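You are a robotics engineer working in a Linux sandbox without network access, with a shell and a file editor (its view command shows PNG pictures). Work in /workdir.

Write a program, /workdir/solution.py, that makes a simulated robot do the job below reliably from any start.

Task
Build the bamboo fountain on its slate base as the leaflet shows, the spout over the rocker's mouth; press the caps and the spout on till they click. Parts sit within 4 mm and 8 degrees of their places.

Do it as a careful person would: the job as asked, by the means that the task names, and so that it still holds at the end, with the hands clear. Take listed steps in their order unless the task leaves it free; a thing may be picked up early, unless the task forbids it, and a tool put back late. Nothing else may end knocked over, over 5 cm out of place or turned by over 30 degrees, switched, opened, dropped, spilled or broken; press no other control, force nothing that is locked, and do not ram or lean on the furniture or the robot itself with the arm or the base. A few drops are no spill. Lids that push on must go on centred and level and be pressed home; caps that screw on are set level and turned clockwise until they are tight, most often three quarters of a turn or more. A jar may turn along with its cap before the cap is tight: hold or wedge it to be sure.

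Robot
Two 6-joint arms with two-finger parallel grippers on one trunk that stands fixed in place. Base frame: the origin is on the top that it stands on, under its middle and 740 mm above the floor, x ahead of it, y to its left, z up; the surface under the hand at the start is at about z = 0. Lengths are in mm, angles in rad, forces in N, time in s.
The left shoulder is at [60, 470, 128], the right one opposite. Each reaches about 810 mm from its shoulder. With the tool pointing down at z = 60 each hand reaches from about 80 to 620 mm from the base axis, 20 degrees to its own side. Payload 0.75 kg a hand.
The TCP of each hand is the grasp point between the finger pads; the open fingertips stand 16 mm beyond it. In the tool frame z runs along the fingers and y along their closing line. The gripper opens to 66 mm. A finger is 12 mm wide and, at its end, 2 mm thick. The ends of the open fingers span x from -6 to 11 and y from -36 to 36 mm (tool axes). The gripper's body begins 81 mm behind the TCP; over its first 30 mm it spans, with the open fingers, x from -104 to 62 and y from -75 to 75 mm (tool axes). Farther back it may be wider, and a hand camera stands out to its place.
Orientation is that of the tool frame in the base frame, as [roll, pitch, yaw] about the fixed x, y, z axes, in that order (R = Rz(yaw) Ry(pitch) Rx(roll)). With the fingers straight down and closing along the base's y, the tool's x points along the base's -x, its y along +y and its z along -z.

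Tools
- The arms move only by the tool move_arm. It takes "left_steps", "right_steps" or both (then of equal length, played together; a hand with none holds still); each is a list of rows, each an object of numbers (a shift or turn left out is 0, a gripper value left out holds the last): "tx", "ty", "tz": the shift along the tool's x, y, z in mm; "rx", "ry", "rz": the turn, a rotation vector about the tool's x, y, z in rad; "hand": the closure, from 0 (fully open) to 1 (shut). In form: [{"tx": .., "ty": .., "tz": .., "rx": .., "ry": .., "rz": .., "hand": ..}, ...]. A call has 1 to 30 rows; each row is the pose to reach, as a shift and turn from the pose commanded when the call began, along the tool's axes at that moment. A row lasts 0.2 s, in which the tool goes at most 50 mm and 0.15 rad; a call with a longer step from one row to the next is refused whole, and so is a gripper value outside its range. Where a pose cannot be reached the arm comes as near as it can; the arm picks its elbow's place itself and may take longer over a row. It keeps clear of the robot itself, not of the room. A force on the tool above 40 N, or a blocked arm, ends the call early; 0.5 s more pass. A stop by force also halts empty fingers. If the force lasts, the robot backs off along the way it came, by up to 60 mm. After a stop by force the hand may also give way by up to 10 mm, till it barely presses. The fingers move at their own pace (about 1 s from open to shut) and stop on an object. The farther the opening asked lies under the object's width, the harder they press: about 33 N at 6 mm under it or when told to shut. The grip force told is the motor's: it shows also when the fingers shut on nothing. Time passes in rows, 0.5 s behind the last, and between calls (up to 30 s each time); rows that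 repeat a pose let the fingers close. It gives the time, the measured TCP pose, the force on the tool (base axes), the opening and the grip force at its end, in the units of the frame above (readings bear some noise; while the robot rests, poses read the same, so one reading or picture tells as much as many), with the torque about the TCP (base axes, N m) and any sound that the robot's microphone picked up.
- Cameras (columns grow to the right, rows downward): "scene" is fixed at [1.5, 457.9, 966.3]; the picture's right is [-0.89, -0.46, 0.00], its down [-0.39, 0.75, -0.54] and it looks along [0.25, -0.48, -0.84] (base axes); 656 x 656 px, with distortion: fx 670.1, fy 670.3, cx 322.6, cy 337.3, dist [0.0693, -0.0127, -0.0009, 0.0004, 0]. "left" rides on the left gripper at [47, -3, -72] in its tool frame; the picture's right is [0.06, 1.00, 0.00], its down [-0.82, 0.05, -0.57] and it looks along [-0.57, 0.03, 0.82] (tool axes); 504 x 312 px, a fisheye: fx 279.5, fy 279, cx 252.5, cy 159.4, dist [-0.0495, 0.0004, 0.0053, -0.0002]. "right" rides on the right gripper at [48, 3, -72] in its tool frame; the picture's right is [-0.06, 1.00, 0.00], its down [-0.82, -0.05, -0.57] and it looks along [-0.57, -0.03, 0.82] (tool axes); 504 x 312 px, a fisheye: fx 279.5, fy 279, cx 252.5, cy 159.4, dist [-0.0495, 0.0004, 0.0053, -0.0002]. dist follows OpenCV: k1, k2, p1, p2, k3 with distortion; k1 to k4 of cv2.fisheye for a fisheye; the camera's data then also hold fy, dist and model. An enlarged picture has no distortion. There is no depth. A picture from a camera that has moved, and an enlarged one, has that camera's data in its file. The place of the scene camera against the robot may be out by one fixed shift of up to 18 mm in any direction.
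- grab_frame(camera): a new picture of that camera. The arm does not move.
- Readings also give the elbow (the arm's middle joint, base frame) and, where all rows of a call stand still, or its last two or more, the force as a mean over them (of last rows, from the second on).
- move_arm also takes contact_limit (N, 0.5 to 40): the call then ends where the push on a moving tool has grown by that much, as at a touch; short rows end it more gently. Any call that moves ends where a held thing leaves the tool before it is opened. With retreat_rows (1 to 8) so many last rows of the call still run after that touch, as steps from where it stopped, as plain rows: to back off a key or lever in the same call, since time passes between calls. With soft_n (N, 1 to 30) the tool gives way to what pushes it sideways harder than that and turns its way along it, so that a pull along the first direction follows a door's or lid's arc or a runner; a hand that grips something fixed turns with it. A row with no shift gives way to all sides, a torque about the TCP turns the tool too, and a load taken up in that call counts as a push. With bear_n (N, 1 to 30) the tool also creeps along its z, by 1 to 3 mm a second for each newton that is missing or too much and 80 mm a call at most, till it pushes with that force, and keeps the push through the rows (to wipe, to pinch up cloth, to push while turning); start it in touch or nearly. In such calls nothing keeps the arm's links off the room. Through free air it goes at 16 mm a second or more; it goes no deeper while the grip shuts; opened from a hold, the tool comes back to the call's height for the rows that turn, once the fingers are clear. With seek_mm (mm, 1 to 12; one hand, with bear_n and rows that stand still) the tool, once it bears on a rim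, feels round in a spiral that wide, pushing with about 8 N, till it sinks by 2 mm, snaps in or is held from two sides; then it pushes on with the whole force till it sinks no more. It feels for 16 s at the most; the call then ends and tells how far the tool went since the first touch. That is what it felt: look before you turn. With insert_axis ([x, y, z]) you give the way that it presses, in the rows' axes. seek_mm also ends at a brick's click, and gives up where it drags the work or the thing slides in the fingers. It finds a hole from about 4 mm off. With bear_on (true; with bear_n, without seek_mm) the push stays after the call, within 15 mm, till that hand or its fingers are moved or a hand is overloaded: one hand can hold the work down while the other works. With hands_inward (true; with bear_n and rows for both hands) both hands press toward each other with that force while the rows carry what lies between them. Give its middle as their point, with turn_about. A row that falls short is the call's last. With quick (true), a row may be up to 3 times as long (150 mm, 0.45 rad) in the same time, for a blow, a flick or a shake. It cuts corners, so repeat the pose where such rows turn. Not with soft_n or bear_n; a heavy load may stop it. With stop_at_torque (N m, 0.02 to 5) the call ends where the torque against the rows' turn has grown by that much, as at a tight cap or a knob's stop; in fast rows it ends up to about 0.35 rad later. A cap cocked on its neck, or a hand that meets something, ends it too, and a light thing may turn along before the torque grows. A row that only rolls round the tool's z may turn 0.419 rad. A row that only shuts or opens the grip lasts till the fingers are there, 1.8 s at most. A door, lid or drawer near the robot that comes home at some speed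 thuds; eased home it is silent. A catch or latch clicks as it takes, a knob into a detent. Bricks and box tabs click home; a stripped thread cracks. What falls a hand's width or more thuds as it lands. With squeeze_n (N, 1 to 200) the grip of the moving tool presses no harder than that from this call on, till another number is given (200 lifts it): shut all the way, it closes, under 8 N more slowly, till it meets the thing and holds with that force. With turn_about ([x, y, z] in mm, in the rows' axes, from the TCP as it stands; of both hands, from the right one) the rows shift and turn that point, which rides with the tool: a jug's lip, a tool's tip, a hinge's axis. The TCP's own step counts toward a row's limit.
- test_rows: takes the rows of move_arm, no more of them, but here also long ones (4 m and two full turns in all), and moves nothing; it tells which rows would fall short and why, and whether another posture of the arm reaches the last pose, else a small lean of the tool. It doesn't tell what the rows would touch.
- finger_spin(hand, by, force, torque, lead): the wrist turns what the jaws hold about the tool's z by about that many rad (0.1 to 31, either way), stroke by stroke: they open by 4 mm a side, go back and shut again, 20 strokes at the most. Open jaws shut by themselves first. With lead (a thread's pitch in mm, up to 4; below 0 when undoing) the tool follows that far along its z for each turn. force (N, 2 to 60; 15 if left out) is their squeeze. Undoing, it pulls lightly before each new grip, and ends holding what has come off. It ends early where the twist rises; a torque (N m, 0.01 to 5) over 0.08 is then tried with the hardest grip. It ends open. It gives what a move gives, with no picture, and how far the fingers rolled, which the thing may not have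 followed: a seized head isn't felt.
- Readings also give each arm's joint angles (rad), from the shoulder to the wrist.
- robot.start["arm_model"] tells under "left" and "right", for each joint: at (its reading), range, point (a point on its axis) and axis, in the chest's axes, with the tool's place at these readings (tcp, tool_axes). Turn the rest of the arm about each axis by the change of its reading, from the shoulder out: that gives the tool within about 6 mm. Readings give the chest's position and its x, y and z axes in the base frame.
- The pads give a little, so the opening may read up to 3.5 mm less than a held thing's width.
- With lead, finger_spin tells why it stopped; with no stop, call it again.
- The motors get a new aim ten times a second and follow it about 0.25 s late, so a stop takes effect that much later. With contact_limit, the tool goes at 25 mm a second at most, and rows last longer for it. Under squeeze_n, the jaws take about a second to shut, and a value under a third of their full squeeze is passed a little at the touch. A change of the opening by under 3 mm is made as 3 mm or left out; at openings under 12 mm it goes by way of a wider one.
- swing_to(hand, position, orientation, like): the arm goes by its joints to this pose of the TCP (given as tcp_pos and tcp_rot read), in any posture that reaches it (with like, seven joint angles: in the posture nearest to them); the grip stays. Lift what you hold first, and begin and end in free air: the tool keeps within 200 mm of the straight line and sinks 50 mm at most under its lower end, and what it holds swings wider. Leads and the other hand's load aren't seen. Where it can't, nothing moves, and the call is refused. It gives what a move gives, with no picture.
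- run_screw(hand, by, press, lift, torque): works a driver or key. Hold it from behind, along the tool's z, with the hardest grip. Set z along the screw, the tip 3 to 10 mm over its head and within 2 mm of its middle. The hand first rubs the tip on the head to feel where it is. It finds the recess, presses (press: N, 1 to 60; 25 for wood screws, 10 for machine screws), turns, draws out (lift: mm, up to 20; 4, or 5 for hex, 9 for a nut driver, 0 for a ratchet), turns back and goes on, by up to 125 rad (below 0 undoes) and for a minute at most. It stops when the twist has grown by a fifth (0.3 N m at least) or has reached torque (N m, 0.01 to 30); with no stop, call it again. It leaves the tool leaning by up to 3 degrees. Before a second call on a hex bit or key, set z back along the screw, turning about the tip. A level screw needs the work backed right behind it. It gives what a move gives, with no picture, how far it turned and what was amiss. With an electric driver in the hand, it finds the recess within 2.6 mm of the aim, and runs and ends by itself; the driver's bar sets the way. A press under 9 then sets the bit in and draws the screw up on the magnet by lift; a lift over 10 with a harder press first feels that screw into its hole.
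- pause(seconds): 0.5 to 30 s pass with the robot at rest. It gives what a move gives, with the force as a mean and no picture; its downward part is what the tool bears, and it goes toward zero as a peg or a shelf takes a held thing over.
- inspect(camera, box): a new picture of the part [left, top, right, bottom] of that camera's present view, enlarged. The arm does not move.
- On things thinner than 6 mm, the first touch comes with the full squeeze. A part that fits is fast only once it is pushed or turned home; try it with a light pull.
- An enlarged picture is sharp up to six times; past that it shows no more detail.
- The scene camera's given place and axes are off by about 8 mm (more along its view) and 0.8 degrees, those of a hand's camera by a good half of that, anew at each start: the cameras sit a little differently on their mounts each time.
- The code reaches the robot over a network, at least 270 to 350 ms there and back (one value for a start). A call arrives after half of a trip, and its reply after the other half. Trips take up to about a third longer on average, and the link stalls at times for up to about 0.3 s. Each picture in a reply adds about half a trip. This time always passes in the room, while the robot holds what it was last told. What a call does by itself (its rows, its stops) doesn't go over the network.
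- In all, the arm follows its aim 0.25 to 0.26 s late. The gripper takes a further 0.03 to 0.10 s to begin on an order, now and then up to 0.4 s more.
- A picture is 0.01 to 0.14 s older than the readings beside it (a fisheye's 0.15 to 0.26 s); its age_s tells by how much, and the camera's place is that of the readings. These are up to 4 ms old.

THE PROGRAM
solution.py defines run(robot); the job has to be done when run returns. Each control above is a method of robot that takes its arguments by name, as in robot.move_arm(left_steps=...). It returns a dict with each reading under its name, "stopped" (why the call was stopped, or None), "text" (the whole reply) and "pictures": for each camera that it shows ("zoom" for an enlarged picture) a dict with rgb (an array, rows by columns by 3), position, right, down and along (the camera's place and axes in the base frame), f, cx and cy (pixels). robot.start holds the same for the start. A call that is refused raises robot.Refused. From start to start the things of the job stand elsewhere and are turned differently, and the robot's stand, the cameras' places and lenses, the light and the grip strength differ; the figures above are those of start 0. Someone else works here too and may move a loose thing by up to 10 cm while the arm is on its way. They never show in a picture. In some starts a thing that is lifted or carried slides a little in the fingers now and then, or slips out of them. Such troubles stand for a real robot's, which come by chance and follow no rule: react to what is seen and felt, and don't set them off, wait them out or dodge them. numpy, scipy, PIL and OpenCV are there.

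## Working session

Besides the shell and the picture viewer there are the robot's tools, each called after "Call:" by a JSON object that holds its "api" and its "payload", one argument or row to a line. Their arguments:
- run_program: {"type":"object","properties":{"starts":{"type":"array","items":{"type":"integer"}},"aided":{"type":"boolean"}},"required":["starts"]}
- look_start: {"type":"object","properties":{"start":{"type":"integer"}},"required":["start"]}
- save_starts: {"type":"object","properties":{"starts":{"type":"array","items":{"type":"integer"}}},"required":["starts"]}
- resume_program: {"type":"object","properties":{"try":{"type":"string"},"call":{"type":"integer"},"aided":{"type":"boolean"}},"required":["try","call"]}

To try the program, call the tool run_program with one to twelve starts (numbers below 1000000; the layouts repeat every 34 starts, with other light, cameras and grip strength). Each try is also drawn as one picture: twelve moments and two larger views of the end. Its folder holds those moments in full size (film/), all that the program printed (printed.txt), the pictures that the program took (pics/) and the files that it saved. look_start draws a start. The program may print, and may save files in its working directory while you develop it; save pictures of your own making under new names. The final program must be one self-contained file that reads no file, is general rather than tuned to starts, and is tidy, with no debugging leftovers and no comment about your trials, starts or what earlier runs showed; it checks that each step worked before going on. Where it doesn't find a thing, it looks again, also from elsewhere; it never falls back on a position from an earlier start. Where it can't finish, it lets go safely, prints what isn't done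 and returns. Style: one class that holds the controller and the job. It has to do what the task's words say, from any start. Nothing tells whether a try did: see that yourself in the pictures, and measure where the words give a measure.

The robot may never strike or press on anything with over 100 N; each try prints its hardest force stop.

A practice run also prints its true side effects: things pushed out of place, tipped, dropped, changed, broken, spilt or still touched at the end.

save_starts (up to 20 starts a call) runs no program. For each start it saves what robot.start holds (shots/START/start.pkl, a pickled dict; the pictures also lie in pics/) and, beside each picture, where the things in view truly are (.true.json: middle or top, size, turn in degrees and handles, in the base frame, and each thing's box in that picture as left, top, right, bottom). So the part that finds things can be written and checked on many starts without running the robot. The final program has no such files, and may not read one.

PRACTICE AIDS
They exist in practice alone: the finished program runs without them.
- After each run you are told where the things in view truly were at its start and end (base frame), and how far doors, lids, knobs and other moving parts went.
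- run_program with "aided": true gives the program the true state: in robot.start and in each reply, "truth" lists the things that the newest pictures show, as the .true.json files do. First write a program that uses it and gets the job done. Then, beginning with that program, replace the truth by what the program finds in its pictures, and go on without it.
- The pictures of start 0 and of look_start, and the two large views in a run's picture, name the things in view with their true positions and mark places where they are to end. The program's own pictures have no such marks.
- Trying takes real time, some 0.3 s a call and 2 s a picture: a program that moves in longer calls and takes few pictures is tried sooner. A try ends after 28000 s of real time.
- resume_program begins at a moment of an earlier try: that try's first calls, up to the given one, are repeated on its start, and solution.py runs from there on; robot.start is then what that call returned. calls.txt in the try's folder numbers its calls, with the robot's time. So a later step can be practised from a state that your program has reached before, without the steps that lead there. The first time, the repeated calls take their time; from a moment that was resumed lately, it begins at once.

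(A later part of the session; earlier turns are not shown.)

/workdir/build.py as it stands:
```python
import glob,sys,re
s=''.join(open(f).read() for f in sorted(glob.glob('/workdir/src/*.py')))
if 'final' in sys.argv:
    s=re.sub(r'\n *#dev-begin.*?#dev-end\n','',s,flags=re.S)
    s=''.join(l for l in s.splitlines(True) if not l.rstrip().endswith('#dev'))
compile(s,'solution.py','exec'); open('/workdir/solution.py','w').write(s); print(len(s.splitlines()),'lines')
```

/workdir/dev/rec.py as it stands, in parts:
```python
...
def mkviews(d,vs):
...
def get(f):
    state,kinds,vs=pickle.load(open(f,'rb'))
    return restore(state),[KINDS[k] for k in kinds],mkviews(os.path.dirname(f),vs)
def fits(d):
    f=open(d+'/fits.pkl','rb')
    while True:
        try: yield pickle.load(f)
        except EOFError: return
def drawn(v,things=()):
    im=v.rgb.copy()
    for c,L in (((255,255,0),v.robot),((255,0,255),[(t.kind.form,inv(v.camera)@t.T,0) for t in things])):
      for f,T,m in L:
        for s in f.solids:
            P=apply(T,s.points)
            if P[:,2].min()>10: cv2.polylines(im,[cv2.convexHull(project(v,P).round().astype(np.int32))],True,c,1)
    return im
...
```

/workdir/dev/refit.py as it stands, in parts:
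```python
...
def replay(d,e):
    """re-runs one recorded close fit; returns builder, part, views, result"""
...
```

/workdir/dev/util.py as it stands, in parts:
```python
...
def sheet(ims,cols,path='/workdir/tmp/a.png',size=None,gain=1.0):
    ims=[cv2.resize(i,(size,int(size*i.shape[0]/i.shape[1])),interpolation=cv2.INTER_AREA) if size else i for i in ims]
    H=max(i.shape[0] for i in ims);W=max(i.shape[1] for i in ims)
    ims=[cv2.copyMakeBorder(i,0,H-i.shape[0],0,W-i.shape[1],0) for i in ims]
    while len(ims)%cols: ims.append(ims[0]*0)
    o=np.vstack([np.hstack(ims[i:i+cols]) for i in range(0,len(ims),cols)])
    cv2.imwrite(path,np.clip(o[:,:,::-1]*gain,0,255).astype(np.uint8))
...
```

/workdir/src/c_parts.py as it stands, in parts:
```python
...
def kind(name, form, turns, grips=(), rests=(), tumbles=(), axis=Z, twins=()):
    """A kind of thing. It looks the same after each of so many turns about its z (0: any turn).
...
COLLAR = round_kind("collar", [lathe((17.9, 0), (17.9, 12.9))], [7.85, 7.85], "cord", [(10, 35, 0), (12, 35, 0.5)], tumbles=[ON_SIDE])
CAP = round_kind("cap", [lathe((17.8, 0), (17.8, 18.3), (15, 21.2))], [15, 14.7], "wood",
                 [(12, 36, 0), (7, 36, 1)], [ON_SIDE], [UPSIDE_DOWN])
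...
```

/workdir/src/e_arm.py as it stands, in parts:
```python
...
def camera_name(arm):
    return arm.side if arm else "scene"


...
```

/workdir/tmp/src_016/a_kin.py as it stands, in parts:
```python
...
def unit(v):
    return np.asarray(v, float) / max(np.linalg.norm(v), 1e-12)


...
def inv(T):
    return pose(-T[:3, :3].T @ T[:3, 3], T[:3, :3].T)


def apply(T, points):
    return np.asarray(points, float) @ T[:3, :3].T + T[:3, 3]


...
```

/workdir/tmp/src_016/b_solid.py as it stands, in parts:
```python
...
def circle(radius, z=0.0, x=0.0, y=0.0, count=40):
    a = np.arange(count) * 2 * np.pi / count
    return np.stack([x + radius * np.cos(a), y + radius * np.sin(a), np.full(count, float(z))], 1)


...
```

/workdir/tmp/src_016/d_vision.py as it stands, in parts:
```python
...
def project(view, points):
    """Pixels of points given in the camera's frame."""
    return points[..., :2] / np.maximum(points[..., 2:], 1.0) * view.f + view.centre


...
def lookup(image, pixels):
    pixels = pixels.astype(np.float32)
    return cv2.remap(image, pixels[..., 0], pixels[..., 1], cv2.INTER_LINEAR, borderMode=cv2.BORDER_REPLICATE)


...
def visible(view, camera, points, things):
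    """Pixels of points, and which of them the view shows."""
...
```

```bash
cd /workdir/dev && cat show.py util.py refit.py | head -70; for s in 40 48; do echo == $s; awk '/NOTE DROP cap/{f=1} f' ../runs/018_start$s/log.txt | grep -E "locate cap|PLAN|found|twin|SETB|FIND" | cut -c1-150 | head -32; done; grep -E "twin|PLAN" ../runs/018_start76/log.txt | tail -8 | cut -c1-150; grep "locate cap" ../runs/018_start76/log.txt | tail -5
```

```text
from util import *
# show.py run cols size n1 n2 ...
run,cols,size=sys.argv[1:4]
d=glob.glob(f'/workdir/runs/{run.replace("_","_start")}')[0]
sheet([cv2.imread(glob.glob(f'{d}/v{int(n):03d}_*')[0])[:,:,::-1] for n in sys.argv[4:]],int(cols),size=int(size) or None,gain=1.15)
import cv2, numpy as np, pickle, glob, sys
def sheet(ims,cols,path='/workdir/tmp/a.png',size=None,gain=1.0):
    ims=[cv2.resize(i,(size,int(size*i.shape[0]/i.shape[1])),interpolation=cv2.INTER_AREA) if size else i for i in ims]
    H=max(i.shape[0] for i in ims);W=max(i.shape[1] for i in ims)
    ims=[cv2.copyMakeBorder(i,0,H-i.shape[0],0,W-i.shape[1],0) for i in ims]
    while len(ims)%cols: ims.append(ims[0]*0)
    o=np.vstack([np.hstack(ims[i:i+cols]) for i in range(0,len(ims),cols)])
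    cv2.imwrite(path,np.clip(o[:,:,::-1]*gain,0,255).astype(np.uint8))
np.set_printoptions(precision=3,suppress=True,linewidth=170)
def load(*names):
    g={}
    for n in names:
        for f in sorted(glob.glob(f'/workdir/src/{n}*.py')): exec(compile(open(f).read(),f,'exec'),g)
    return g
def campose(p):
    R=np.array([p['right'],p['down'],p['along']]).T; u,_,v=np.linalg.svd(R); T=np.eye(4); T[:3,:3]=u@v; T[:3,3]=p['position']; return T
def overlay(rgb,lines,s=1):
    im=cv2.resize(rgb,None,fx=s,fy=s,interpolation=cv2.INTER_CUBIC)
    for l in lines:
        for i,p in enumerate(l.pixels):
            ok=hasattr(l,'strength') and ((abs(l.offset[i])<max(1.2,.6*l.zoom[i]))*l.strength[i]).max()>.1
            u=((p+.5)*s).astype(int); im[u[1]:u[1]+1,u[0]:u[0]+1]=(0,255,255) if ok else (255,0,0)
    return im
def dim_rows(g,view,C,T,form,forms,line,things=(),h=.15):
    """jacobian of normal displacement wrt shape params, pose twist in the camera frame"""
    from scipy.spatial import cKDTree
    M=g['inv'](C)@T; local=g['apply'](M,line.at); px=g['project'](view,local)
    key=lambda f,i:np.hstack([f.at[i],8*(f.n1[i]+f.n2[i])])
    J=[]
    for f in forms:
        if not hasattr(f,'tree'): f.tree=cKDTree(key(f,slice(None)))
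        j=f.tree.query(key(form,line.index))[1]
        d=f.at[j]-line.at; al=f.along[j]; d-=al*(d*al).sum(1)[:,None]; d[np.linalg.norm(d,axis=1)>5*h]=0
        J.append(((g['project'](view,g['apply'](M,line.at+d))-px)*line.normal).sum(1)/h)
    depth=local[:,2:]
    push=np.hstack([line.normal,-(line.normal*local[:,:2]).sum(1)[:,None]/depth])*view.f/depth
    return np.array(J).T,np.hstack([push,np.cross(local,push)]),px
from rec import *
def replay(d,e):
    """re-runs one recorded close fit; returns builder, part, views, result"""
    b=restore(e['state']); part=b.things[e['part']]; w=e['worker']
    for a,h in zip(b.arms,e['held']): a.held=part if h else None
    views=mkviews(d,e['views']); out=[]
    b.close_views=lambda *a,**k:views
    b.dev_show=lambda name,vs,result,pairs=None: out.append(result)
    if e['who']=='locate': ok=b.locate(part,e['T'],w,e['seated'],views) is not None
    else: ok=b.locate_load(w)
    out[0].ok=ok
    return b,part,views,out[0]
def entries(pattern,names):
    for d in sorted(glob.glob('/workdir/runs/'+pattern)):
        if os.path.exists(d+'/fits.pkl'):
            for e in fits(d):
                if any(n in e['state'][1][e['part']]['kind'] for n in names): yield d,e
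== 40
[1787.8 c 104] SETBACK the cap slipped out of the fingers
[1797.0 c 104] FIND AGAIN ['cap'] [404.186 -22.857 162.805]
[1870.6 c 107] found cap [-41.7 168.9  10.5] z [ 0. -0.  1.] fill 0.8 match 0.92 shown 0.67
[1870.6 c 107] PLAN cap right final cost 0.3 pad [ 0.  0. 12.] z [-0.152 -0.218 -0.964] [ 0.25  -0.068 -0.966] 54 54
[1886.5 c 109]   v111 locate cap 0.00/0 0.00/0 0.06/214 0.00/0 strain 3.52
[1886.5 c 109] FIND AGAIN ['cap'] [ 188.196 -358.353    0.215]
[1906.6 c 110] found cap [ 154.  -319.5   10.2] z [ 0.07 -0.08  0.99] fill 0.81 match 0.82 shown 1.8
[1906.6 c 110] PLAN cap right final cost 0.35 pad [ 0.  0. 12.] z [-0.21  -0.138 -0.968] [-0.066  0.25  -0.966] 54 54
[1919.2 c 111]   v113 locate cap 0.00/0 0.95/80 1.00/213 0.00/0 strain 2.3
[1959.5 c 112]   v117 locate cap 0.97/30 0.97/169 0.98/213 1.00/166 strain 1.08
[1968.4 c 113]   v118 locate cap 0.00/0 0.96/172 0.91/208 1.00/160 strain 1.19
[1988.2 c 113]   v119 locate cap 0.00/0 0.99/170 0.92/221 1.00/160 strain 1.4
[1988.2 c 113] PLAN cap left final cost 0.1 pad [ 0.  0. 12.] z [-0.07  -0.247 -0.966] [ 0.224 -0.13  -0.966] 54 54
[2002.7 c 115]   v120 locate cap 0.06/76 0.28/209 0.18/98 0.00/0 strain 4.02
[2002.7 c 115] FIND AGAIN ['cap'] [-41.669 168.919  -0.104]
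[2121.0 c 120] found cap [ 269.1 -265.9   11.4] z [-0.02 -0.01  1.  ] fill 0.75 match 0.75 shown 3.0
[2121.0 c 120] PLAN cap right final cost 0.01 pad [ 0.  0. 12.] z [ 0.016  0.007 -1.   ] [ 0.  0. -1.] 54 54
[2138.0 c 122]   v124 locate cap 0.00/0 0.85/182 0.85/217 0.00/0 strain 2.18
[2264.8 c 129] SETBACK the cap does not go in
[2268.1 c 129] PLAN cap right final cost 0.03 pad [ 1.374 -0.092 11.311] z [-0.01   0.053 -0.999] [-0.037  0.019 -0.999] None 53.9
[2328.3 c 136] SETBACK the cap does not go in
[2331.6 c 136] PLAN cap right final cost 0.06 pad [ 1.029  0.116 13.462] z [ 0.013  0.018 -1.   ] [-0.009 -0.002 -1.   ] None 53.9
[2437.2 c 147] SETBACK the cap does not go in
[2440.5 c 147] PLAN cap right final cost 0.15 pad [ 1.281 -0.385 13.436] z [ 0.014  0.04  -0.999] [-0.024 -0.017 -1.   ] None 53.9
[2580.7 c 154] SETBACK the cap does not go in
[2583.9 c 154] PLAN cap right final cost 0.36 pad [ 1.565  0.03  12.212] z [ 0.312  0.084 -0.946] [ 0.293 -0.086 -0.952] None 53.9
[2663.8 c 158] SETBACK the cap does not go in
[2667.2 c 158] PLAN cap right final cost 0.43 pad [ 1.941  0.437 11.175] z [ 0.129  0.461 -0.878] [ 0.463  0.011 -0.886] None 53.9
[2725.0 c 161] SETBACK the cap does not go in
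[2728.3 c 161] PLAN cap right final cost 0.34 pad [ 2.035  0.527 11.046] z [ 0.439 -0.086 -0.894] [ 0.392 -0.197 -0.898] None 53.9
[2786.6 c 165] SETBACK the cap does not go in
[2802.9 c 165] PLAN cap right [156. -89.   0.] cost 0.29 pad [ 1.899  0.654 11.128] z [-0.339  0.323 -0.883] [-0.202 -0.433 -0.879] None 53.9
== 48
[1768.5 c 123] SETBACK the cap slipped out of the fingers
[1778.7 c 123] FIND AGAIN ['cap'] [332.67   17.212 160.116]
[1822.9 c 125] found cap [ 242.1 -173.3   11. ] z [-0.02  0.05  1.  ] fill 0.69 match 0.76 shown 3.57
[1822.9 c 125] PLAN cap right final cost 0.22 pad [ 0.  0. 12.] z [-0.1    0.181 -0.978] [-0.067  0.25  -0.966] 54 54
[1841.4 c 127]   v120 locate cap 0.66/209 0.83/149 0.74/213 0.98/190 strain 4.51
[1841.4 c 127] FIND AGAIN ['cap'] [ 242.382 -173.861    0.457]
[1887.3 c 128] found cap [ 241.7 -172.8   11.2] z [-0.01  0.07  1.  ] fill 0.72 match 0.75 shown 3.67
[1887.3 c 129] PLAN cap right final cost 0.26 pad [ 0.  0. 12.] z [-0.159  0.13  -0.979] [ 0.25   0.067 -0.966] 54 54
[1903.6 c 131]   v122 locate cap 0.66/208 0.76/162 0.57/214 0.98/190 strain 2.36
[1959.2 c 134] SETBACK the cap has shifted in the fingers
[1965.1 c 136] PLAN cap right [136.  36.   0.] cost 2.61 pad [ 1.53  -0.077  9.99 ] z [ 0.092  0.031 -0.995] [-0.04   0.026 -0.999] None 53.8
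[2000.3 c 142]   v129 locate cap 0.57/211 0.76/193 0.55/217 1.00/63 strain 5.59
[2000.3 c 142] FIND AGAIN ['cap'] [136.74   37.419   6.09 ]
[2038.1 c 143] found cap [134.2  42.   10.7] z [-0.   -0.02 -1.  ] fill 0.66 match 0.65 shown 4.0
[2048.8 c 152] PLAN cap right [ 247. -206.   18.] cost 5.63 pad [ 0.  0. 12.] z [-0.032  0.484 -0.875] [ 0.794 -0.346 -0.5  ] 54 54
[2067.8 c 154]   v143 locate cap 0.68/209 0.75/193 0.79/215 1.00/110 strain 1.61
[2105.1 c 157]   v146 locate cap 0.78/194 0.82/88 0.85/212 1.00/140 strain 3.98
[2105.1 c 157] PLAN cap right final cost 1.27 pad [ 0.  0. 12.] z [-0.67   0.349 -0.655] [-0.5    0.5   -0.707] 54 54
[2128.4 c 158]   v147 locate cap 0.89/191 0.81/163 0.89/217 0.98/136 strain 2.66
[2174.1 c 160]   v151 locate cap 0.94/206 0.92/189 0.96/216 0.90/194 strain 1.28
[2186.3 c 160]   v152 locate cap 0.00/0 0.92/177 0.96/201 0.96/75 strain 0.98
[2212.8 c 161]   v153 locate cap 0.00/0 0.93/216 0.96/201 0.96/77 strain 0.8
[2212.8 c 161] PLAN cap right final cost 0.15 pad [ 0.  0. 12.] z [-0.133 -0.221 -0.966] [ 0.25  -0.067 -0.966] 54 54
[2224.8 c 161]   v154 locate cap 0.89/153 0.94/165 1.00/212 0.00/0 strain 1.61
[2264.4 c 163]   v158 locate cap 0.94/127 0.89/182 1.00/212 0.99/213 strain 1.62
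[2283.4 c 164]   v159 locate cap 0.95/207 0.91/187 0.95/185 0.97/285 strain 1.13
[2303.6 c 164]   v160 locate cap 0.94/207 0.92/188 0.97/219 0.99/282 strain 1.22
[2303.6 c 167] PLAN spout right [ 178. -207.    0.] cost 5.82 pad [ 0.   0.  40.5] z [ 0.178  0.689 -0.703] [-0.022 -0.707 -0.707] 48 48
[2362.6 c 169] PLAN spout left final cost 1.32 pad [ 0.  0. 38.] z [ 0.462 -0.533 -0.709] [ 0.5   -0.5   -0.707] 48 48
[2467.5 c 179]   v184 locate cap 0.91/206 0.94/86 0.86/185 0.98/317 strain 1.63
[2467.5 c 180]   v185 locate cap 0.96/207 0.89/132 0.88/188 0.98/326 strain 1.83
[1435.1 c 101] PLAN cap left final cost 0.03 pad [ 0.  0. 12.] z [-0.002  0.005 -1.   ] [ 0. -0. -1.] 54 54
[1505.4 c 104] PLAN cap left final cost 0.05 pad [ 0.  0. 12.] z [ 0.024 -0.058 -0.998] [ 0. -0. -1.] 54 54
[1672.9 c 113] PLAN cap left final cost 0.05 pad [ 1.66  -0.144  9.893] z [ 0.097  0.095 -0.991] [ 0.023  0.135 -0.991] None 53.9
[1800.4 c 120] PLAN cap left final cost 0.13 pad [ 0.495 -0.495  7.623] z [ 0.286  0.173 -0.942] [ 0.272  0.185 -0.944] None 53.9
[1920.7 c 125] PLAN cap left final cost 1.53 pad [ 1.333 -1.225  4.248] z [ 0.478  0.35  -0.805] [ 0.536  0.231 -0.812] None 53.9
[2005.3 c 129] PLAN cap left final cost 2.07 pad [ 1.562 -1.404  4.842] z [ 0.131 -0.621 -0.773] [ 0.622 -0.044 -0.781] None 53.9
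[2079.9 c 131] PLAN cap left final cost 1.18 pad [ 2.705 -0.955  4.443] z [ 0.462  0.365 -0.808] [ 0.586 -0.052 -0.808] None 53.9
[2213.6 c 140] PLAN cap left [ 422. -116.   18.] cost 0.56 pad [ 2.701 -0.806  4.271] z [ 0.464  0.34  -0.818] [ 0.758 -0.319 -0.569] None 53.9
[1409.1 c  99]   v101 locate cap 0.97/37 0.91/214 0.90/159 0.85/117 strain 1.3
[1414.9 c 100]   v102 locate cap 0.00/0 0.93/173 0.95/159 0.84/100 strain 1.19
[1435.1 c 101]   v103 locate cap 0.00/0 0.92/215 0.87/157 0.84/100 strain 1.29
[1442.0 c 102]   v104 locate cap 0.00/0 0.93/212 0.00/0 0.00/0 strain 4.3
[1524.6 c 105]   v106 locate cap 0.00/0 0.89/216 0.00/0 0.00/0 strain 1.2
```

```bash
cd /workdir/dev && cat > t17.py <<'EOF'
from refit import *
ims=[]
for s,ns in ((76,[106]),(40,[124,120,113]),(48,[120,143,147,154])):
    d=f'/workdir/runs/018_start{s}'
    for e in fits(d):
        if e['n'] in ns:
            for v in mkviews(d,e['views']):
                c=apply(inv(v.camera)@e['T'],CAP.form.centre); p=project(v,c); r=32*v.f/c[2]
                if v.arm is None and s!=48 and e['n']!=120: continue
                ims.append(cv2.warpAffine(v.rgb,np.float32([[r/150,0,p[0]-r],[0,r/150,p[1]-r]]),(300,300),flags=cv2.WARP_INVERSE_MAP|cv2.INTER_CUBIC))
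                cv2.putText(ims[-1],'%d %d %s'%(s,e['n'],camera_name(v.arm)),(4,16),0,.55,(255,255,0),1)
sheet(ims,5,gain=1.5)
EOF
OMP_NUM_THREADS=1 python t17.py
```

```text
(no output)
```

View /workdir/tmp/a.png

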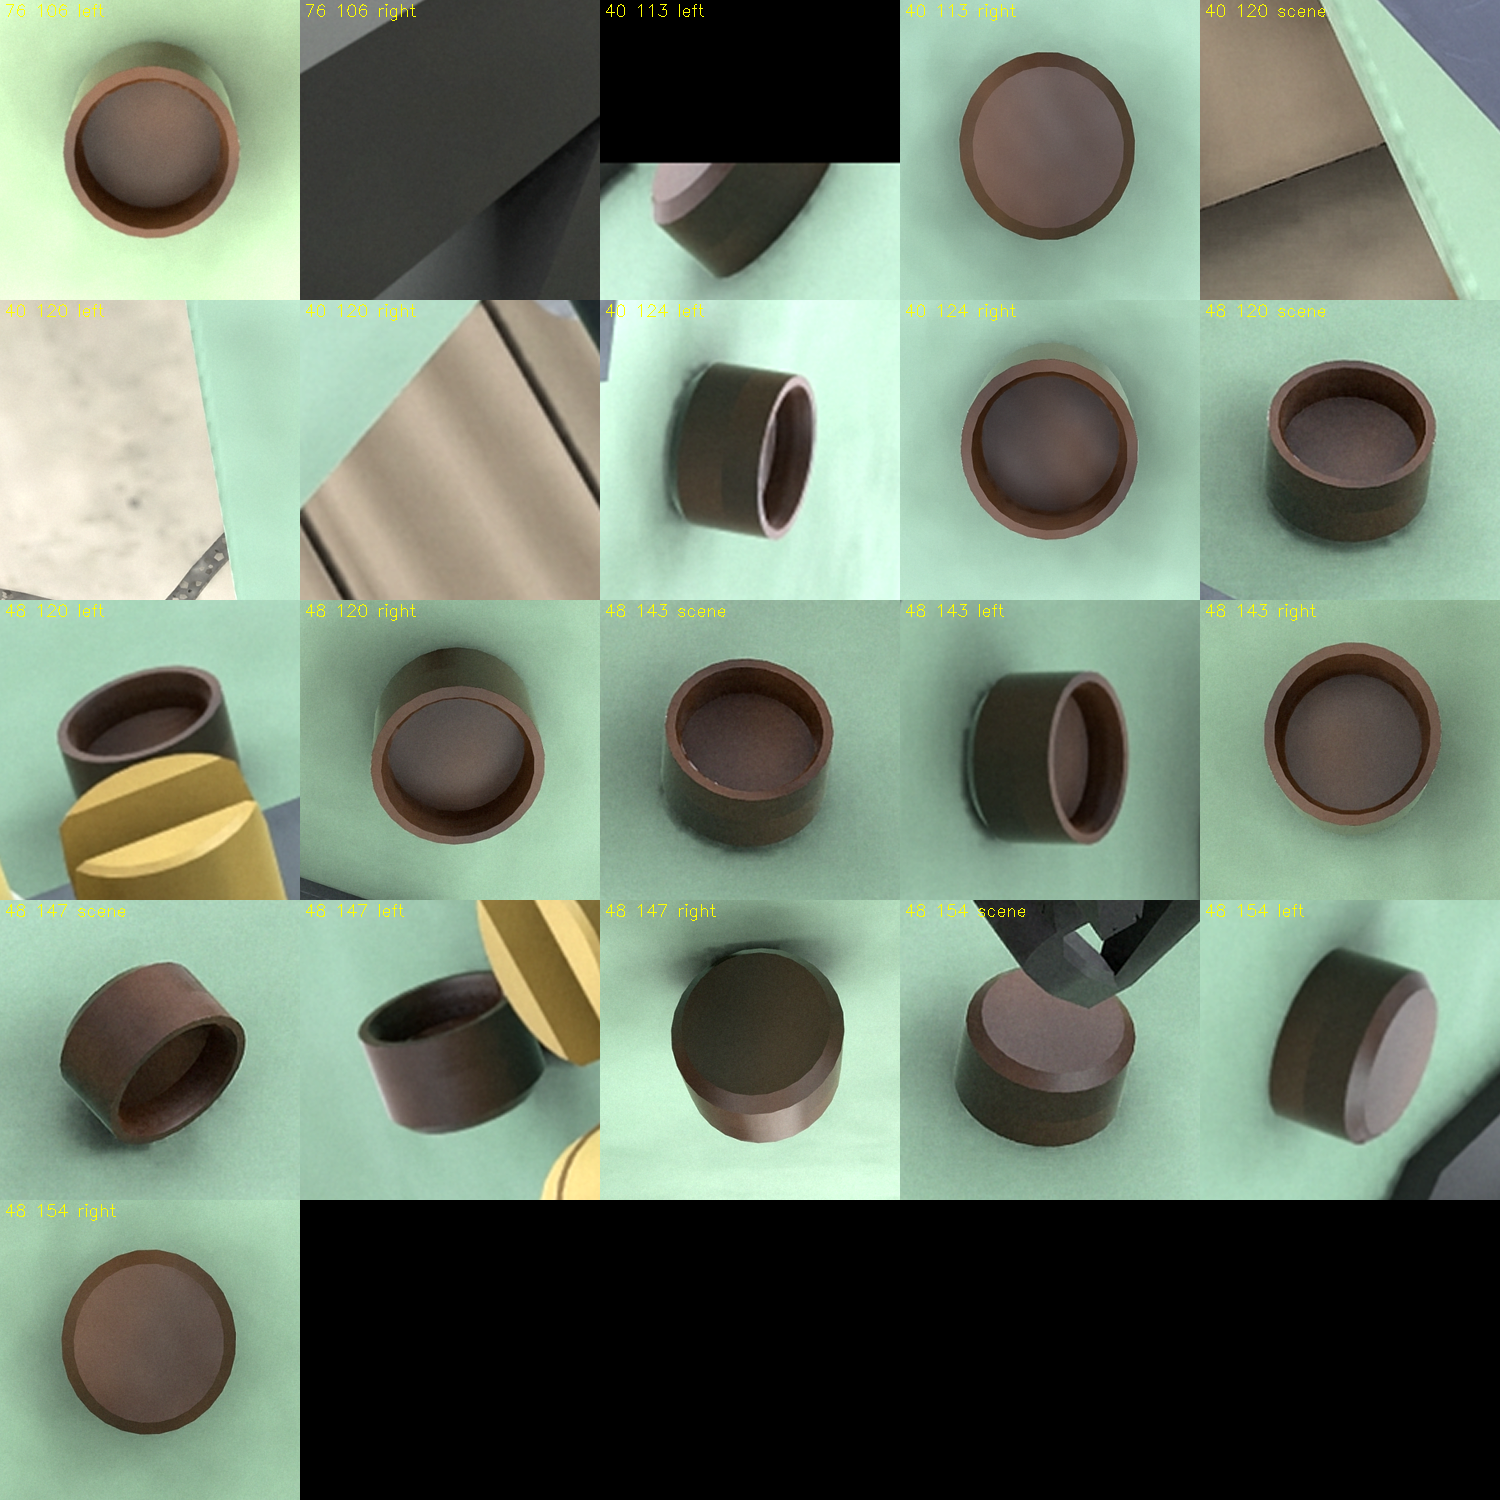

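```bash
cd /workdir/dev && sed -i 's/\[15, 14.7\], "wood"/[15, 15.6], "wood"/' ../src/c_parts.py && cat > t18.py <<'EOF'
from refit import *
def hollow(v,cam,T):
    up=T[:3,2]@(cam[:3,3]-T[:3,3])>0; z=21.2*up
    cos=abs(unit(cam[:3,3]-T[:3,3])@T[:3,2])
    r=[]
    for rad in (14,16.7):
        p,s=visible(v,cam,apply(T,circle(rad,z)),()); r.append(np.where(s,lookup(v.tones,p[None])[0,:,0],np.nan))
    q=r[0]/r[1]
    return '%s c%.2f q%s'%(camera_name(v.arm)[0],cos,np.nanpercentile(q,[15,30,50]).round(2)) if np.isfinite(q).sum()>25 else ''
for s,ns in ((76,[106,96,97]),(40,[124,113]),(48,[120,122,143,146,147,154]),(70,0),(71,0),(77,0),(78,0),(34,0),(69,0)):
    d=f'/workdir/runs/018_start{s}'
    for e in fits(d):
        if e['who']=='locate' and e['state'][1][e['part']]['kind']=='cap' and not e['seated'] and (not ns or e['n'] in ns):
            out=[]; tw=CAP.twins; CAP.twins=[]; T=e['T']
            for t in (np.eye(4),tw[0]):
                e['T']=T@t; b,part,views,r=replay(d,e); out.append(r)
            CAP.twins=tw; r=max(out,key=lambda r:r.merit)
            print(s,e['n'],' '.join('z%+.0f m%.2f/%.2f'%(r.T[2,2],r.match,r.merit) for r in out),[hollow(v,c,r.T) for v,(c,_) in zip(views,r.poses)],flush=True)
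EOF
OMP_NUM_THREADS=1 python t18.py
```

```text
76 97 z+1 m0.91/0.88 z-1 m0.76/0.74 ['', 'l c0.99 q[0.36 0.7  1.43]', '']
76 106 z+1 m0.87/0.86 z-1 m0.86/0.85 ['', 'l c0.96 q[0.07 0.09 0.21]', '']
40 113 z+1 m0.97/0.95 z-1 m0.90/0.87 ['', '', 'r c1.00 q[1.59 1.69 1.82]']
40 124 z+1 m0.84/0.82 z-1 m0.83/0.82 ['', 'l c0.35 q[0.08 0.14 0.21]', 'r c0.97 q[0.19 0.21 0.25]']
48 120 z+1 m0.73/0.69 z-1 m0.89/0.87 ['s c0.76 q[0.12 0.17 0.27]', 'l c0.48 q[0.09 0.12 0.15]', 'r c0.87 q[0.09 0.19 0.29]']
48 122 z+1 m0.65/0.63 z-1 m0.89/0.88 ['s c0.76 q[0.11 0.18 0.25]', 'l c0.56 q[0.12 0.13 0.17]', 'r c0.87 q[0.07 0.1  0.24]']
48 143 z-1 m0.86/0.85 z+1 m0.72/0.69 ['s c0.83 q[0.18 0.2  0.3 ]', 'l c0.48 q[0.13 0.15 0.18]', 'r c0.97 q[0.12 0.19 0.26]']
48 146 z-0 m0.94/0.92 z+0 m0.81/0.79 ['s c0.50 q[0.15 0.18 0.29]', 'l c0.15 q[0.54 0.76 0.92]', 'r c0.98 q[0.22 0.27 0.44]']
48 147 z-0 m0.90/0.88 z+0 m0.69/0.67 ['s c0.50 q[0.17 0.22 0.37]', 'l c0.32 q[0.09 0.13 0.19]', 'r c0.91 q[0.24 0.37 0.53]']
48 154 z+1 m0.94/0.93 z-1 m0.79/0.75 ['s c0.75 q[0.74 1.14 1.85]', 'l c0.39 q[0.65 0.75 0.81]', 'r c1.00 q[1.56 1.64 1.83]']
70 107 z+1 m0.93/0.92 z-1 m0.74/0.72 ['s c0.68 q[0.35 0.41 0.85]', 'l c0.48 q[0.49 0.52 0.62]', 'r c0.98 q[0.53 1.37 1.91]']
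70 114 z+1 m0.92/0.90 z-1 m0.83/0.80 ['s c0.70 q[0.48 0.61 1.31]', '', 'r c0.99 q[0.53 1.44 2.02]']
71 105 z+1 m0.94/0.92 z-1 m0.61/0.59 ['s c0.67 q[0.35 0.37 1.09]', 'l c0.43 q[0.61 0.63 0.67]', 'r c0.88 q[0.28 0.31 0.84]']
71 112 z+1 m0.93/0.92 z-1 m0.65/0.62 ['s c0.66 q[0.36 0.43 0.91]', 'l c0.36 q[0.67 0.72 0.77]', 'r c0.87 q[0.34 0.4  0.69]']
77 106 z+1 m0.91/0.90 z-1 m0.63/0.61 ['s c0.78 q[0.19 0.25 0.74]', 'l c0.36 q[0.59 0.67 0.72]', 'r c0.87 q[0.29 0.33 0.93]']
77 114 z+1 m0.89/0.88 z-1 m0.73/0.71 ['s c0.84 q[0.3  0.4  0.72]', 'l c0.28 q[0.72 0.77 0.82]', 'r c0.97 q[0.44 0.91 1.15]']
78 109 z+1 m0.91/0.90 z-1 m0.77/0.73 ['s c0.67 q[0.27 0.37 0.6 ]', 'l c0.96 q[0.35 0.73 1.35]', '']
78 116 z+1 m0.91/0.90 z-1 m0.75/0.72 ['s c0.69 q[0.23 0.28 0.54]', 'l c0.85 q[0.34 0.39 1.35]', '']
34 113 z+1 m0.86/0.85 z-1 m0.69/0.67 ['s c0.84 q[0.47 1.41 2.  ]', 'l c0.33 q[0.31 0.41 0.47]', 'r c0.95 q[0.45 0.68 1.04]']
34 121 z+1 m0.86/0.82 z-1 m0.62/0.58 ['s c0.74 q[0.48 1.07 1.4 ]', 'l c0.27 q[0.82 0.9  0.97]', 'r c0.94 q[0.31 0.44 1.2 ]']
34 122 z+1 m0.88/0.86 z-1 m0.74/0.71 ['s c0.74 q[0.31 0.33 1.  ]', 'l c0.27 q[0.81 0.89 0.95]', 'r c0.96 q[0.37 0.56 1.11]']
69 103 z+1 m0.88/0.87 z-1 m0.74/0.70 ['s c0.78 q[0.36 0.38 0.96]', 'l c0.56 q[0.43 0.48 0.67]', 'r c0.98 q[0.42 0.96 1.82]']
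69 112 z+1 m0.92/0.90 z-1 m0.68/0.65 ['s c0.70 q[0.37 0.45 0.87]', '', 'r c0.87 q[0.4  0.43 0.97]']
```

```bash
cd /workdir && grep -c "fingers missed" runs/01[456]*/log.txt | grep -v ":0"; for s in 48 69 77 79; do echo == $s; grep -vE "board" runs/018_start$s/log.txt | grep -B4 -A4 "fingers missed" | cut -c1-250; done
```

```text
runs/014_start12/log.txt:1
runs/015_start16/log.txt:1
runs/015_start18/log.txt:1
runs/016_start40/log.txt:1
== 48
[1053.4 c  67] PLAN collar right final cost 0.42 pad [ 0.  0. 10.] z [ 0.425 -0.243 -0.872] [ 0.25   0.433 -0.866] 53 53
[1071.5 c  68]   v069 locate collar 0.99/97 0.98/156 0.98/160 0.00/0 strain 1.6
[1071.5 c  68]     moved [ 0.227 -0.536 -0.524] [-0.374 -0.071 -2.9  ] trim [0.68  0.772 0.994] fill [0.917 0.885 0.942] match 0.97
[1081.5 c  68]   gripped collar 0.0 of 35 25.8 [[-0.2, 1.2, 1.0], [1.6, 0.3, -0.9], [0.5, 0.3, 0.7]]
[1081.5 c  68] SETBACK the fingers missed the collar
[1087.4 c  68] PLAN collar right final cost 0.59 pad [ 0.  0. 10.] z [-0.421  0.281 -0.862] [ 0.353  0.354 -0.866] 53 53
[1092.8 c  70]   v070 locate collar 0.12/155 0.23/108 0.01/138 0.00/0 strain 6.19
[1092.8 c  70]     moved [  5.656 -29.587   0.777] [-0.6    0.749  0.066] trim [-0.132  1.049 -0.154] fill [0.076 0.208 0.   ] match 0.11
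[1092.8 c  70] NOTE moved collar
== 69
[ 925.1 c  62] PLAN collar left final cost 0.01 pad [ 0.  0. 10.] z [-0.008  0.012 -1.   ] [-0. -0. -1.] 53 53
[ 931.1 c  63]   v064 locate collar 1.00/16 0.93/170 0.95/113 0.00/0 strain 1.58
[ 931.1 c  63]     moved [ 0.624  0.106 -0.164] [-1.011 -0.678 -4.738] trim [ 0.326  0.21  -0.126] fill [0.    0.923 0.91 ] match 0.93
[ 940.1 c  63]   gripped collar 0.0 of 35 16.0 [[-0.1, -0.1, -0.8], [-0.1, -0.2, -2.2]]
[ 940.1 c  63] SETBACK the fingers missed the collar
[ 946.4 c  63] PLAN collar left final cost 0.01 pad [ 0.  0. 10.] z [ 0.004 -0.005 -1.   ] [-0. -0. -1.] 53 53
[ 954.3 c  64]   v065 locate collar 0.00/29 0.00/169 0.01/156 0.00/0 strain 0.94
[ 954.3 c  64]     moved [0.916 0.917 0.006] [-0.058  0.048 -0.013] trim [-0.619 -0.003 -0.235] fill [0. 0. 0.] match 0.0
[ 954.3 c  64] FIND AGAIN ['collar'] [213.79   38.837   0.001]
== 77
[ 839.7 c  55] PLAN collar right final cost 0.39 pad [ 0.  0. 10.] z [ 0.237  0.426 -0.873] [ 0.258  0.428 -0.866] 53 53
[ 850.2 c  56]   v060 locate collar 1.00/9 1.00/143 1.00/161 0.00/0 strain 2.44
[ 850.2 c  56]     moved [ 0.377 -1.163  0.109] [ 0.497 -0.321 -5.883] trim [-0.407 -0.608  0.788] fill [1.    0.888 0.964] match 0.98
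[ 860.3 c  56]   gripped collar 0.0 of 35 24.0 [[-1.2, 0.4, 0.5], [0.4, 1.8, 0.5], [1.1, -0.3, -0.3]]
[ 860.3 c  56] SETBACK the fingers missed the collar
[ 866.6 c  56] PLAN collar right final cost 0.51 pad [ 0.  0. 10.] z [ 0.403 -0.291 -0.868] [ 0.36   0.347 -0.866] 53 53
[ 873.1 c  58]   v061 locate collar 0.00/159 0.00/144 0.00/159 1.00/87 strain 2.0
[ 873.1 c  58]     moved [-0. -0. -0.] [-0. -0. -0.] trim [-0. -0. -0.] fill [0. 0. 0.] match 0.0
[ 873.1 c  58] NOTE moved collar
== 79
[ 777.9 c  66] PLAN rail left final cost 0.24 pad [ 0.  0. 10.] z [ 0.14   0.219 -0.966] [ 0.004 -0.259 -0.966] 42 42
[ 795.4 c  66]   v054 locate rail 1.00/368 1.00/355 0.97/233 0.00/0 strain 2.29
[ 795.4 c  66]     moved [ 0.411 -0.764 -0.724] [-0.04   0.023 -0.022] trim [ 0.777 -0.346 -0.308] fill [0.735 0.741 0.709] match 0.99
[ 803.2 c  66]   gripped rail 0.0 of 24 20.4 [[0.2, 0.9, 0.6], [-0.5, 0.7, -1.2]]
[ 803.2 c  66] SETBACK the fingers missed the rail
[ 808.7 c  67] PLAN rail left final cost 0.26 pad [ 0.  0. 10.] z [ 0.14   0.218 -0.966] [ 0.004 -0.259 -0.966] 42 42
[ 810.4 c  68]   v055 locate rail 0.06/337 0.06/360 0.12/291 0.00/0 strain 5.18
[ 810.4 c  68]     moved [-5.791 -6.864 -0.398] [  1.868   2.577 -24.196] trim [ 0.13  -0.346 -0.147] fill [0.12  0.066 0.216] match 0.08
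[ 810.4 c  68] NOTE moved rail
```

```bash
cd /workdir && for s in 48 34; do echo == $s; grep -vE "board" runs/018_start$s/log.txt | grep -B7 -A5 "post has shifted" | cut -c1-220; done;  grep -B9 -A6 "SETBACK.*fell short" runs/018_start69/log.txt | cut -c1-300
```

```text
== 48
[1471.3 c  89] RESULT post [ 4.586 35.885  7.325] [0.472 0.002] False
[1471.3 c  96] PLAN post left final cost 3.23 pad [ 0.  0. 50.] z [ 0.428 -0.343 -0.836] [ 0.837 -0.224 -0.5  ] 46 46
[1493.9 c  98]   v101 locate post 0.00/0 0.99/236 0.83/268 0.00/0 strain 2.04
[1493.9 c  98]     moved [-0.362 -1.005 -0.79 ] [-0.606  1.053 -0.091] trim [-0.467 -0.784 -0.243] fill [0.    0.896 0.841] match 0.9
[1504.2 c  98]   gripped post 26.2 of 28 32.8 [[-0.1, 1.7, 2.5], [-0.8, 0.9, 0.3], [-0.3, 0.8, -0.2]]
[1515.6 c  98]   v102 load post 1.00/122 0.94/195 0.99/235 1.00/149 strain 1.94
[1515.6 c  98]     grip [-1.44  -0.734 -0.625] [-7.116 -0.113  4.795] trim [-0.552  0.228 -0.546] [ 0.218  0.002 -0.047] tip [-1.698  1.576 -1.504] match 0.97
[1515.6 c  98] SETBACK the post has shifted in the fingers
[1520.9 c 105] PLAN post left [428. 563.  14.] cost 4.22 pad [-0.271  1.058 50.046] z [ 0.841 -0.217 -0.496] [-0.136  0.487 -0.863] None 45.7
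[1545.2 c 107]   v103 load post 0.47/160 0.92/209 0.89/147 0.00/0 strain 1.59
[1545.2 c 107]     grip [ 0.041  0.245 -0.051] [-0.08   0.126 -0.341] trim [ 0.701 -1.58   0.257] [0.063 0.059 0.035] tip [ 0.171 -1.8    0.228] match 0.77
[1551.1 c 109]   v104 load post 0.41/183 0.92/214 0.81/137 0.00/0 strain 1.1
[1551.1 c 109]     grip [0.238 0.129 0.159] [ 0.101 -0.044  0.025] trim [-0.293 -0.354 -0.037] [-0.011  0.025  0.117] tip [-0.417 -0.523 -0.26 ] match 0.71
== 34
[1296.7 c  85] RESULT post [ 4.649 36.318  7.446] [0.677 0.003] False
[1296.7 c  91] PLAN post left final cost 3.85 pad [ 0.  0. 72.] z [ 0.355  0.081 -0.931] [ 0.932 -0.255 -0.259] 46 46
[1314.7 c  92]   v092 locate post 0.00/0 0.94/256 0.97/65 0.00/0 strain 1.61
[1314.7 c  92]     moved [ 0.874 -1.158  0.699] [-0.306  0.575  0.162] trim [-0.012  0.105 -2.   ] fill [0.    0.95  0.666] match 0.93
[1331.7 c  92]   gripped post 26.3 of 28 31.6 [[0.8, -0.6, 2.4], [1.4, -0.0, -1.2], [1.4, 0.4, -1.0], [2.0, -0.1, -0.5], [2.0, -0.1, -0.5], [1.6, 0.1, -0.9], [1.6, 0.1, -0.9], [1.6, 0.1, -0.9]]
[1344.2 c  93]   v093 load post 0.96/119 0.71/200 1.00/237 1.00/114 strain 5.26
[1344.2 c  93]     grip [ 0.444  1.203 -4.171] [24.589  0.938  8.151] trim [ 1.273 -1.831 -0.832] [-0.772 -0.237 -0.167] tip [-2.48  1.24 -0.18] match 0.88
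[1344.2 c  93] SETBACK the post has shifted in the fingers
[1350.0 c  98] PLAN post left [537. 353.  14.] cost 5.01 pad [ 0.101  3.111 72.784] z [ 0.928 -0.274 -0.253] [ 0.223  0.162 -0.961] None 45.8
[1364.7 c  99]   v094 load post 1.00/65 0.96/204 0.97/127 0.00/0 strain 1.49
[1364.7 c  99]     grip [-0.614 -0.571  1.676] [ 0.448 -0.867 -0.953] trim [-0.474 -0.246 -0.979] [ 0.078 -0.069 -0.044] tip [-1.778  0.259 -3.959] match 0.96
[1367.8 c  99]   v095 load post 1.00/64 0.96/204 0.97/125 0.00/0 strain 0.85
[1367.8 c  99]     grip [ 0.364 -0.177 -0.394] [0.179 0.046 0.025] trim [ 0.508 -0.107 -0.176] [ 0.058 -0.041 -0.032] tip [0.415 0.225 0.418] match 0.96
[1878.5 c 122]   v123 load spout 0.98/160 0.73/78 1.00/76 0.00/0 strain 1.17
[1878.5 c 122]     grip [-0.852  0.01   1.485] [-0.152  0.147 -0.176] trim [ 0.634 -0.412  0.857] [-0.057 -0.08  -0.012] tip [ 0.246 -0.077 -0.811] match 0.91
[1878.5 c 122]     align [0.594 1.361 4.068] 0.34 [[-0.4, -1.5, -4.9]]
[1884.3 c 122]     lower [(2.0, 0.6, 0.2, 1.9, 2.8), (-2.0, -0.0, 0.9, -0.3, 8.6), (-3.0, -0.0, 0.9, -0.3, 11.2)]
[1891.7 c 122]   v124 locate spout 0.95/194 0.94/206 1.00/97 0.00/0 strain 1.83
[1891.7 c 122]     moved [-0.493  1.007  0.524] [-0.188 -0.026 -0.399] trim [-0.374  0.019 -0.716] fill [0.943 0.878 0.987] match 0.95
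[1891.7 c 122] RESULT spout [-191.292 -196.83     0.466] [1.238 0.008] False
[1891.7 c 122] PLAN spout left final cost 0.33 pad [ 0.  0. 26.] z [ 0.085  0.242 -0.967] [ 0.259  0.001 -0.966] 48 48
[1897.7 c 123]    reply: right None ["right hand out of reach, approached as far as the arm can: row 13 (row 13: the arm would meet the robot's body; short by 7.0 mm and 0.052 rad)"] [ 2.218  0.016  2.328 -0.113  1.562  0.843]
[1897.7 c 123] SETBACK (go_to_any) the right arm fell short
[1917.2 c 123]   v125 locate spout 0.00/0 1.00/175 0.97/194 0.00/0 strain 1.17
[1917.2 c 123]     moved [ 0.623 -1.551  0.414] [-0.299  0.04  -0.19 ] trim [ 0.911 -0.182 -0.988] fill [0.    0.984 0.945] match 0.97
[1917.2 c 123]     board slate base 0.48 0.83 [0.401 0.001]
[1917.2 c 123]     board holder 0.41 1.0 [2.172 0.006]
[1928.6 c 123]   gripped spout 29.1 of 30 23.3 [[-0.1, 0.2, 0.9], [-1.0, 0.8, 0.5], [-1.4, 0.5, -0.6], [-0.4, 0.8, -0.6]]
[1935.6 c 124]   v126 load spout 0.00/0 1.00/148 0.94/167 0.00/0 strain 1.26
```

```bash
cd /workdir/dev && cat > t19.py <<'EOF'
from rec import *
b,kinds,views=get('/workdir/runs/018_start40/search110.pkl')
ims=[]
for P in ([-41.7,168.9,10.5],[269,-266,10.]):
  for v in views:
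    c=apply(inv(v.camera),P); p=project(v,c); r=110*v.f/c[2]
    if c[2]>50 and (p>0).all() and (p<v.size).all():
        ims.append(cv2.warpAffine(drawn(v,b.things),np.float32([[r/150,0,p[0]-r],[0,r/150,p[1]-r]]),(300,300),flags=cv2.WARP_INVERSE_MAP|cv2.INTER_CUBIC))
        cv2.putText(ims[-1],'%s %s'%(camera_name(v.arm),P[:2]),(4,16),0,.55,(255,255,0),1)
sheet(ims,4,gain=1.2)
for t in b.things: print(t.kind.name,apply(t.T,t.kind.form.centre).round())
EOF
OMP_NUM_THREADS=1 python t19.py; sed -n '/search 121/,/found cap/p' ../runs/018_start40/log.txt | cut -c1-150
```

```text
slate base [370. -18.  79.]
leaflet [ 678. -150.  133.]
holder [332. 239.  10.]
rocker [369. -35.  90.]
post [333. -23.  59.]
post [406. -24.  59.]
bowl [369.  60.  30.]
spout [454. 200.  12.]
rail [433. -96.  53.]
collar [426.  48. 128.]
longest cane [431. -58.  66.]
long cane [432. -84.  57.]
medium cane [ 431. -111.   48.]
cap [ 188. -358.   11.]
short cane [ 432. -136.   39.]
column [426.  47.  72.]
stone [ 370. -120.   35.]
[2024.6 c 116] search 121 5 views; MB 347
[2024.6 c 116]   findings 0
[2043.2 c 116] search 122 7 views; MB 347
[2043.2 c 116]   findings 0
[2121.0 c 119] search 123 24 views; MB 347
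[2121.0 c 120]   findings 20
[2121.0 c 120]   rivals 0.65 [0.747]
[2121.0 c 120] found cap [ 269.1 -265.9   11.4] z [-0.02 -0.01  1.  ] fill 0.75 match 0.75 shown 3.0
```

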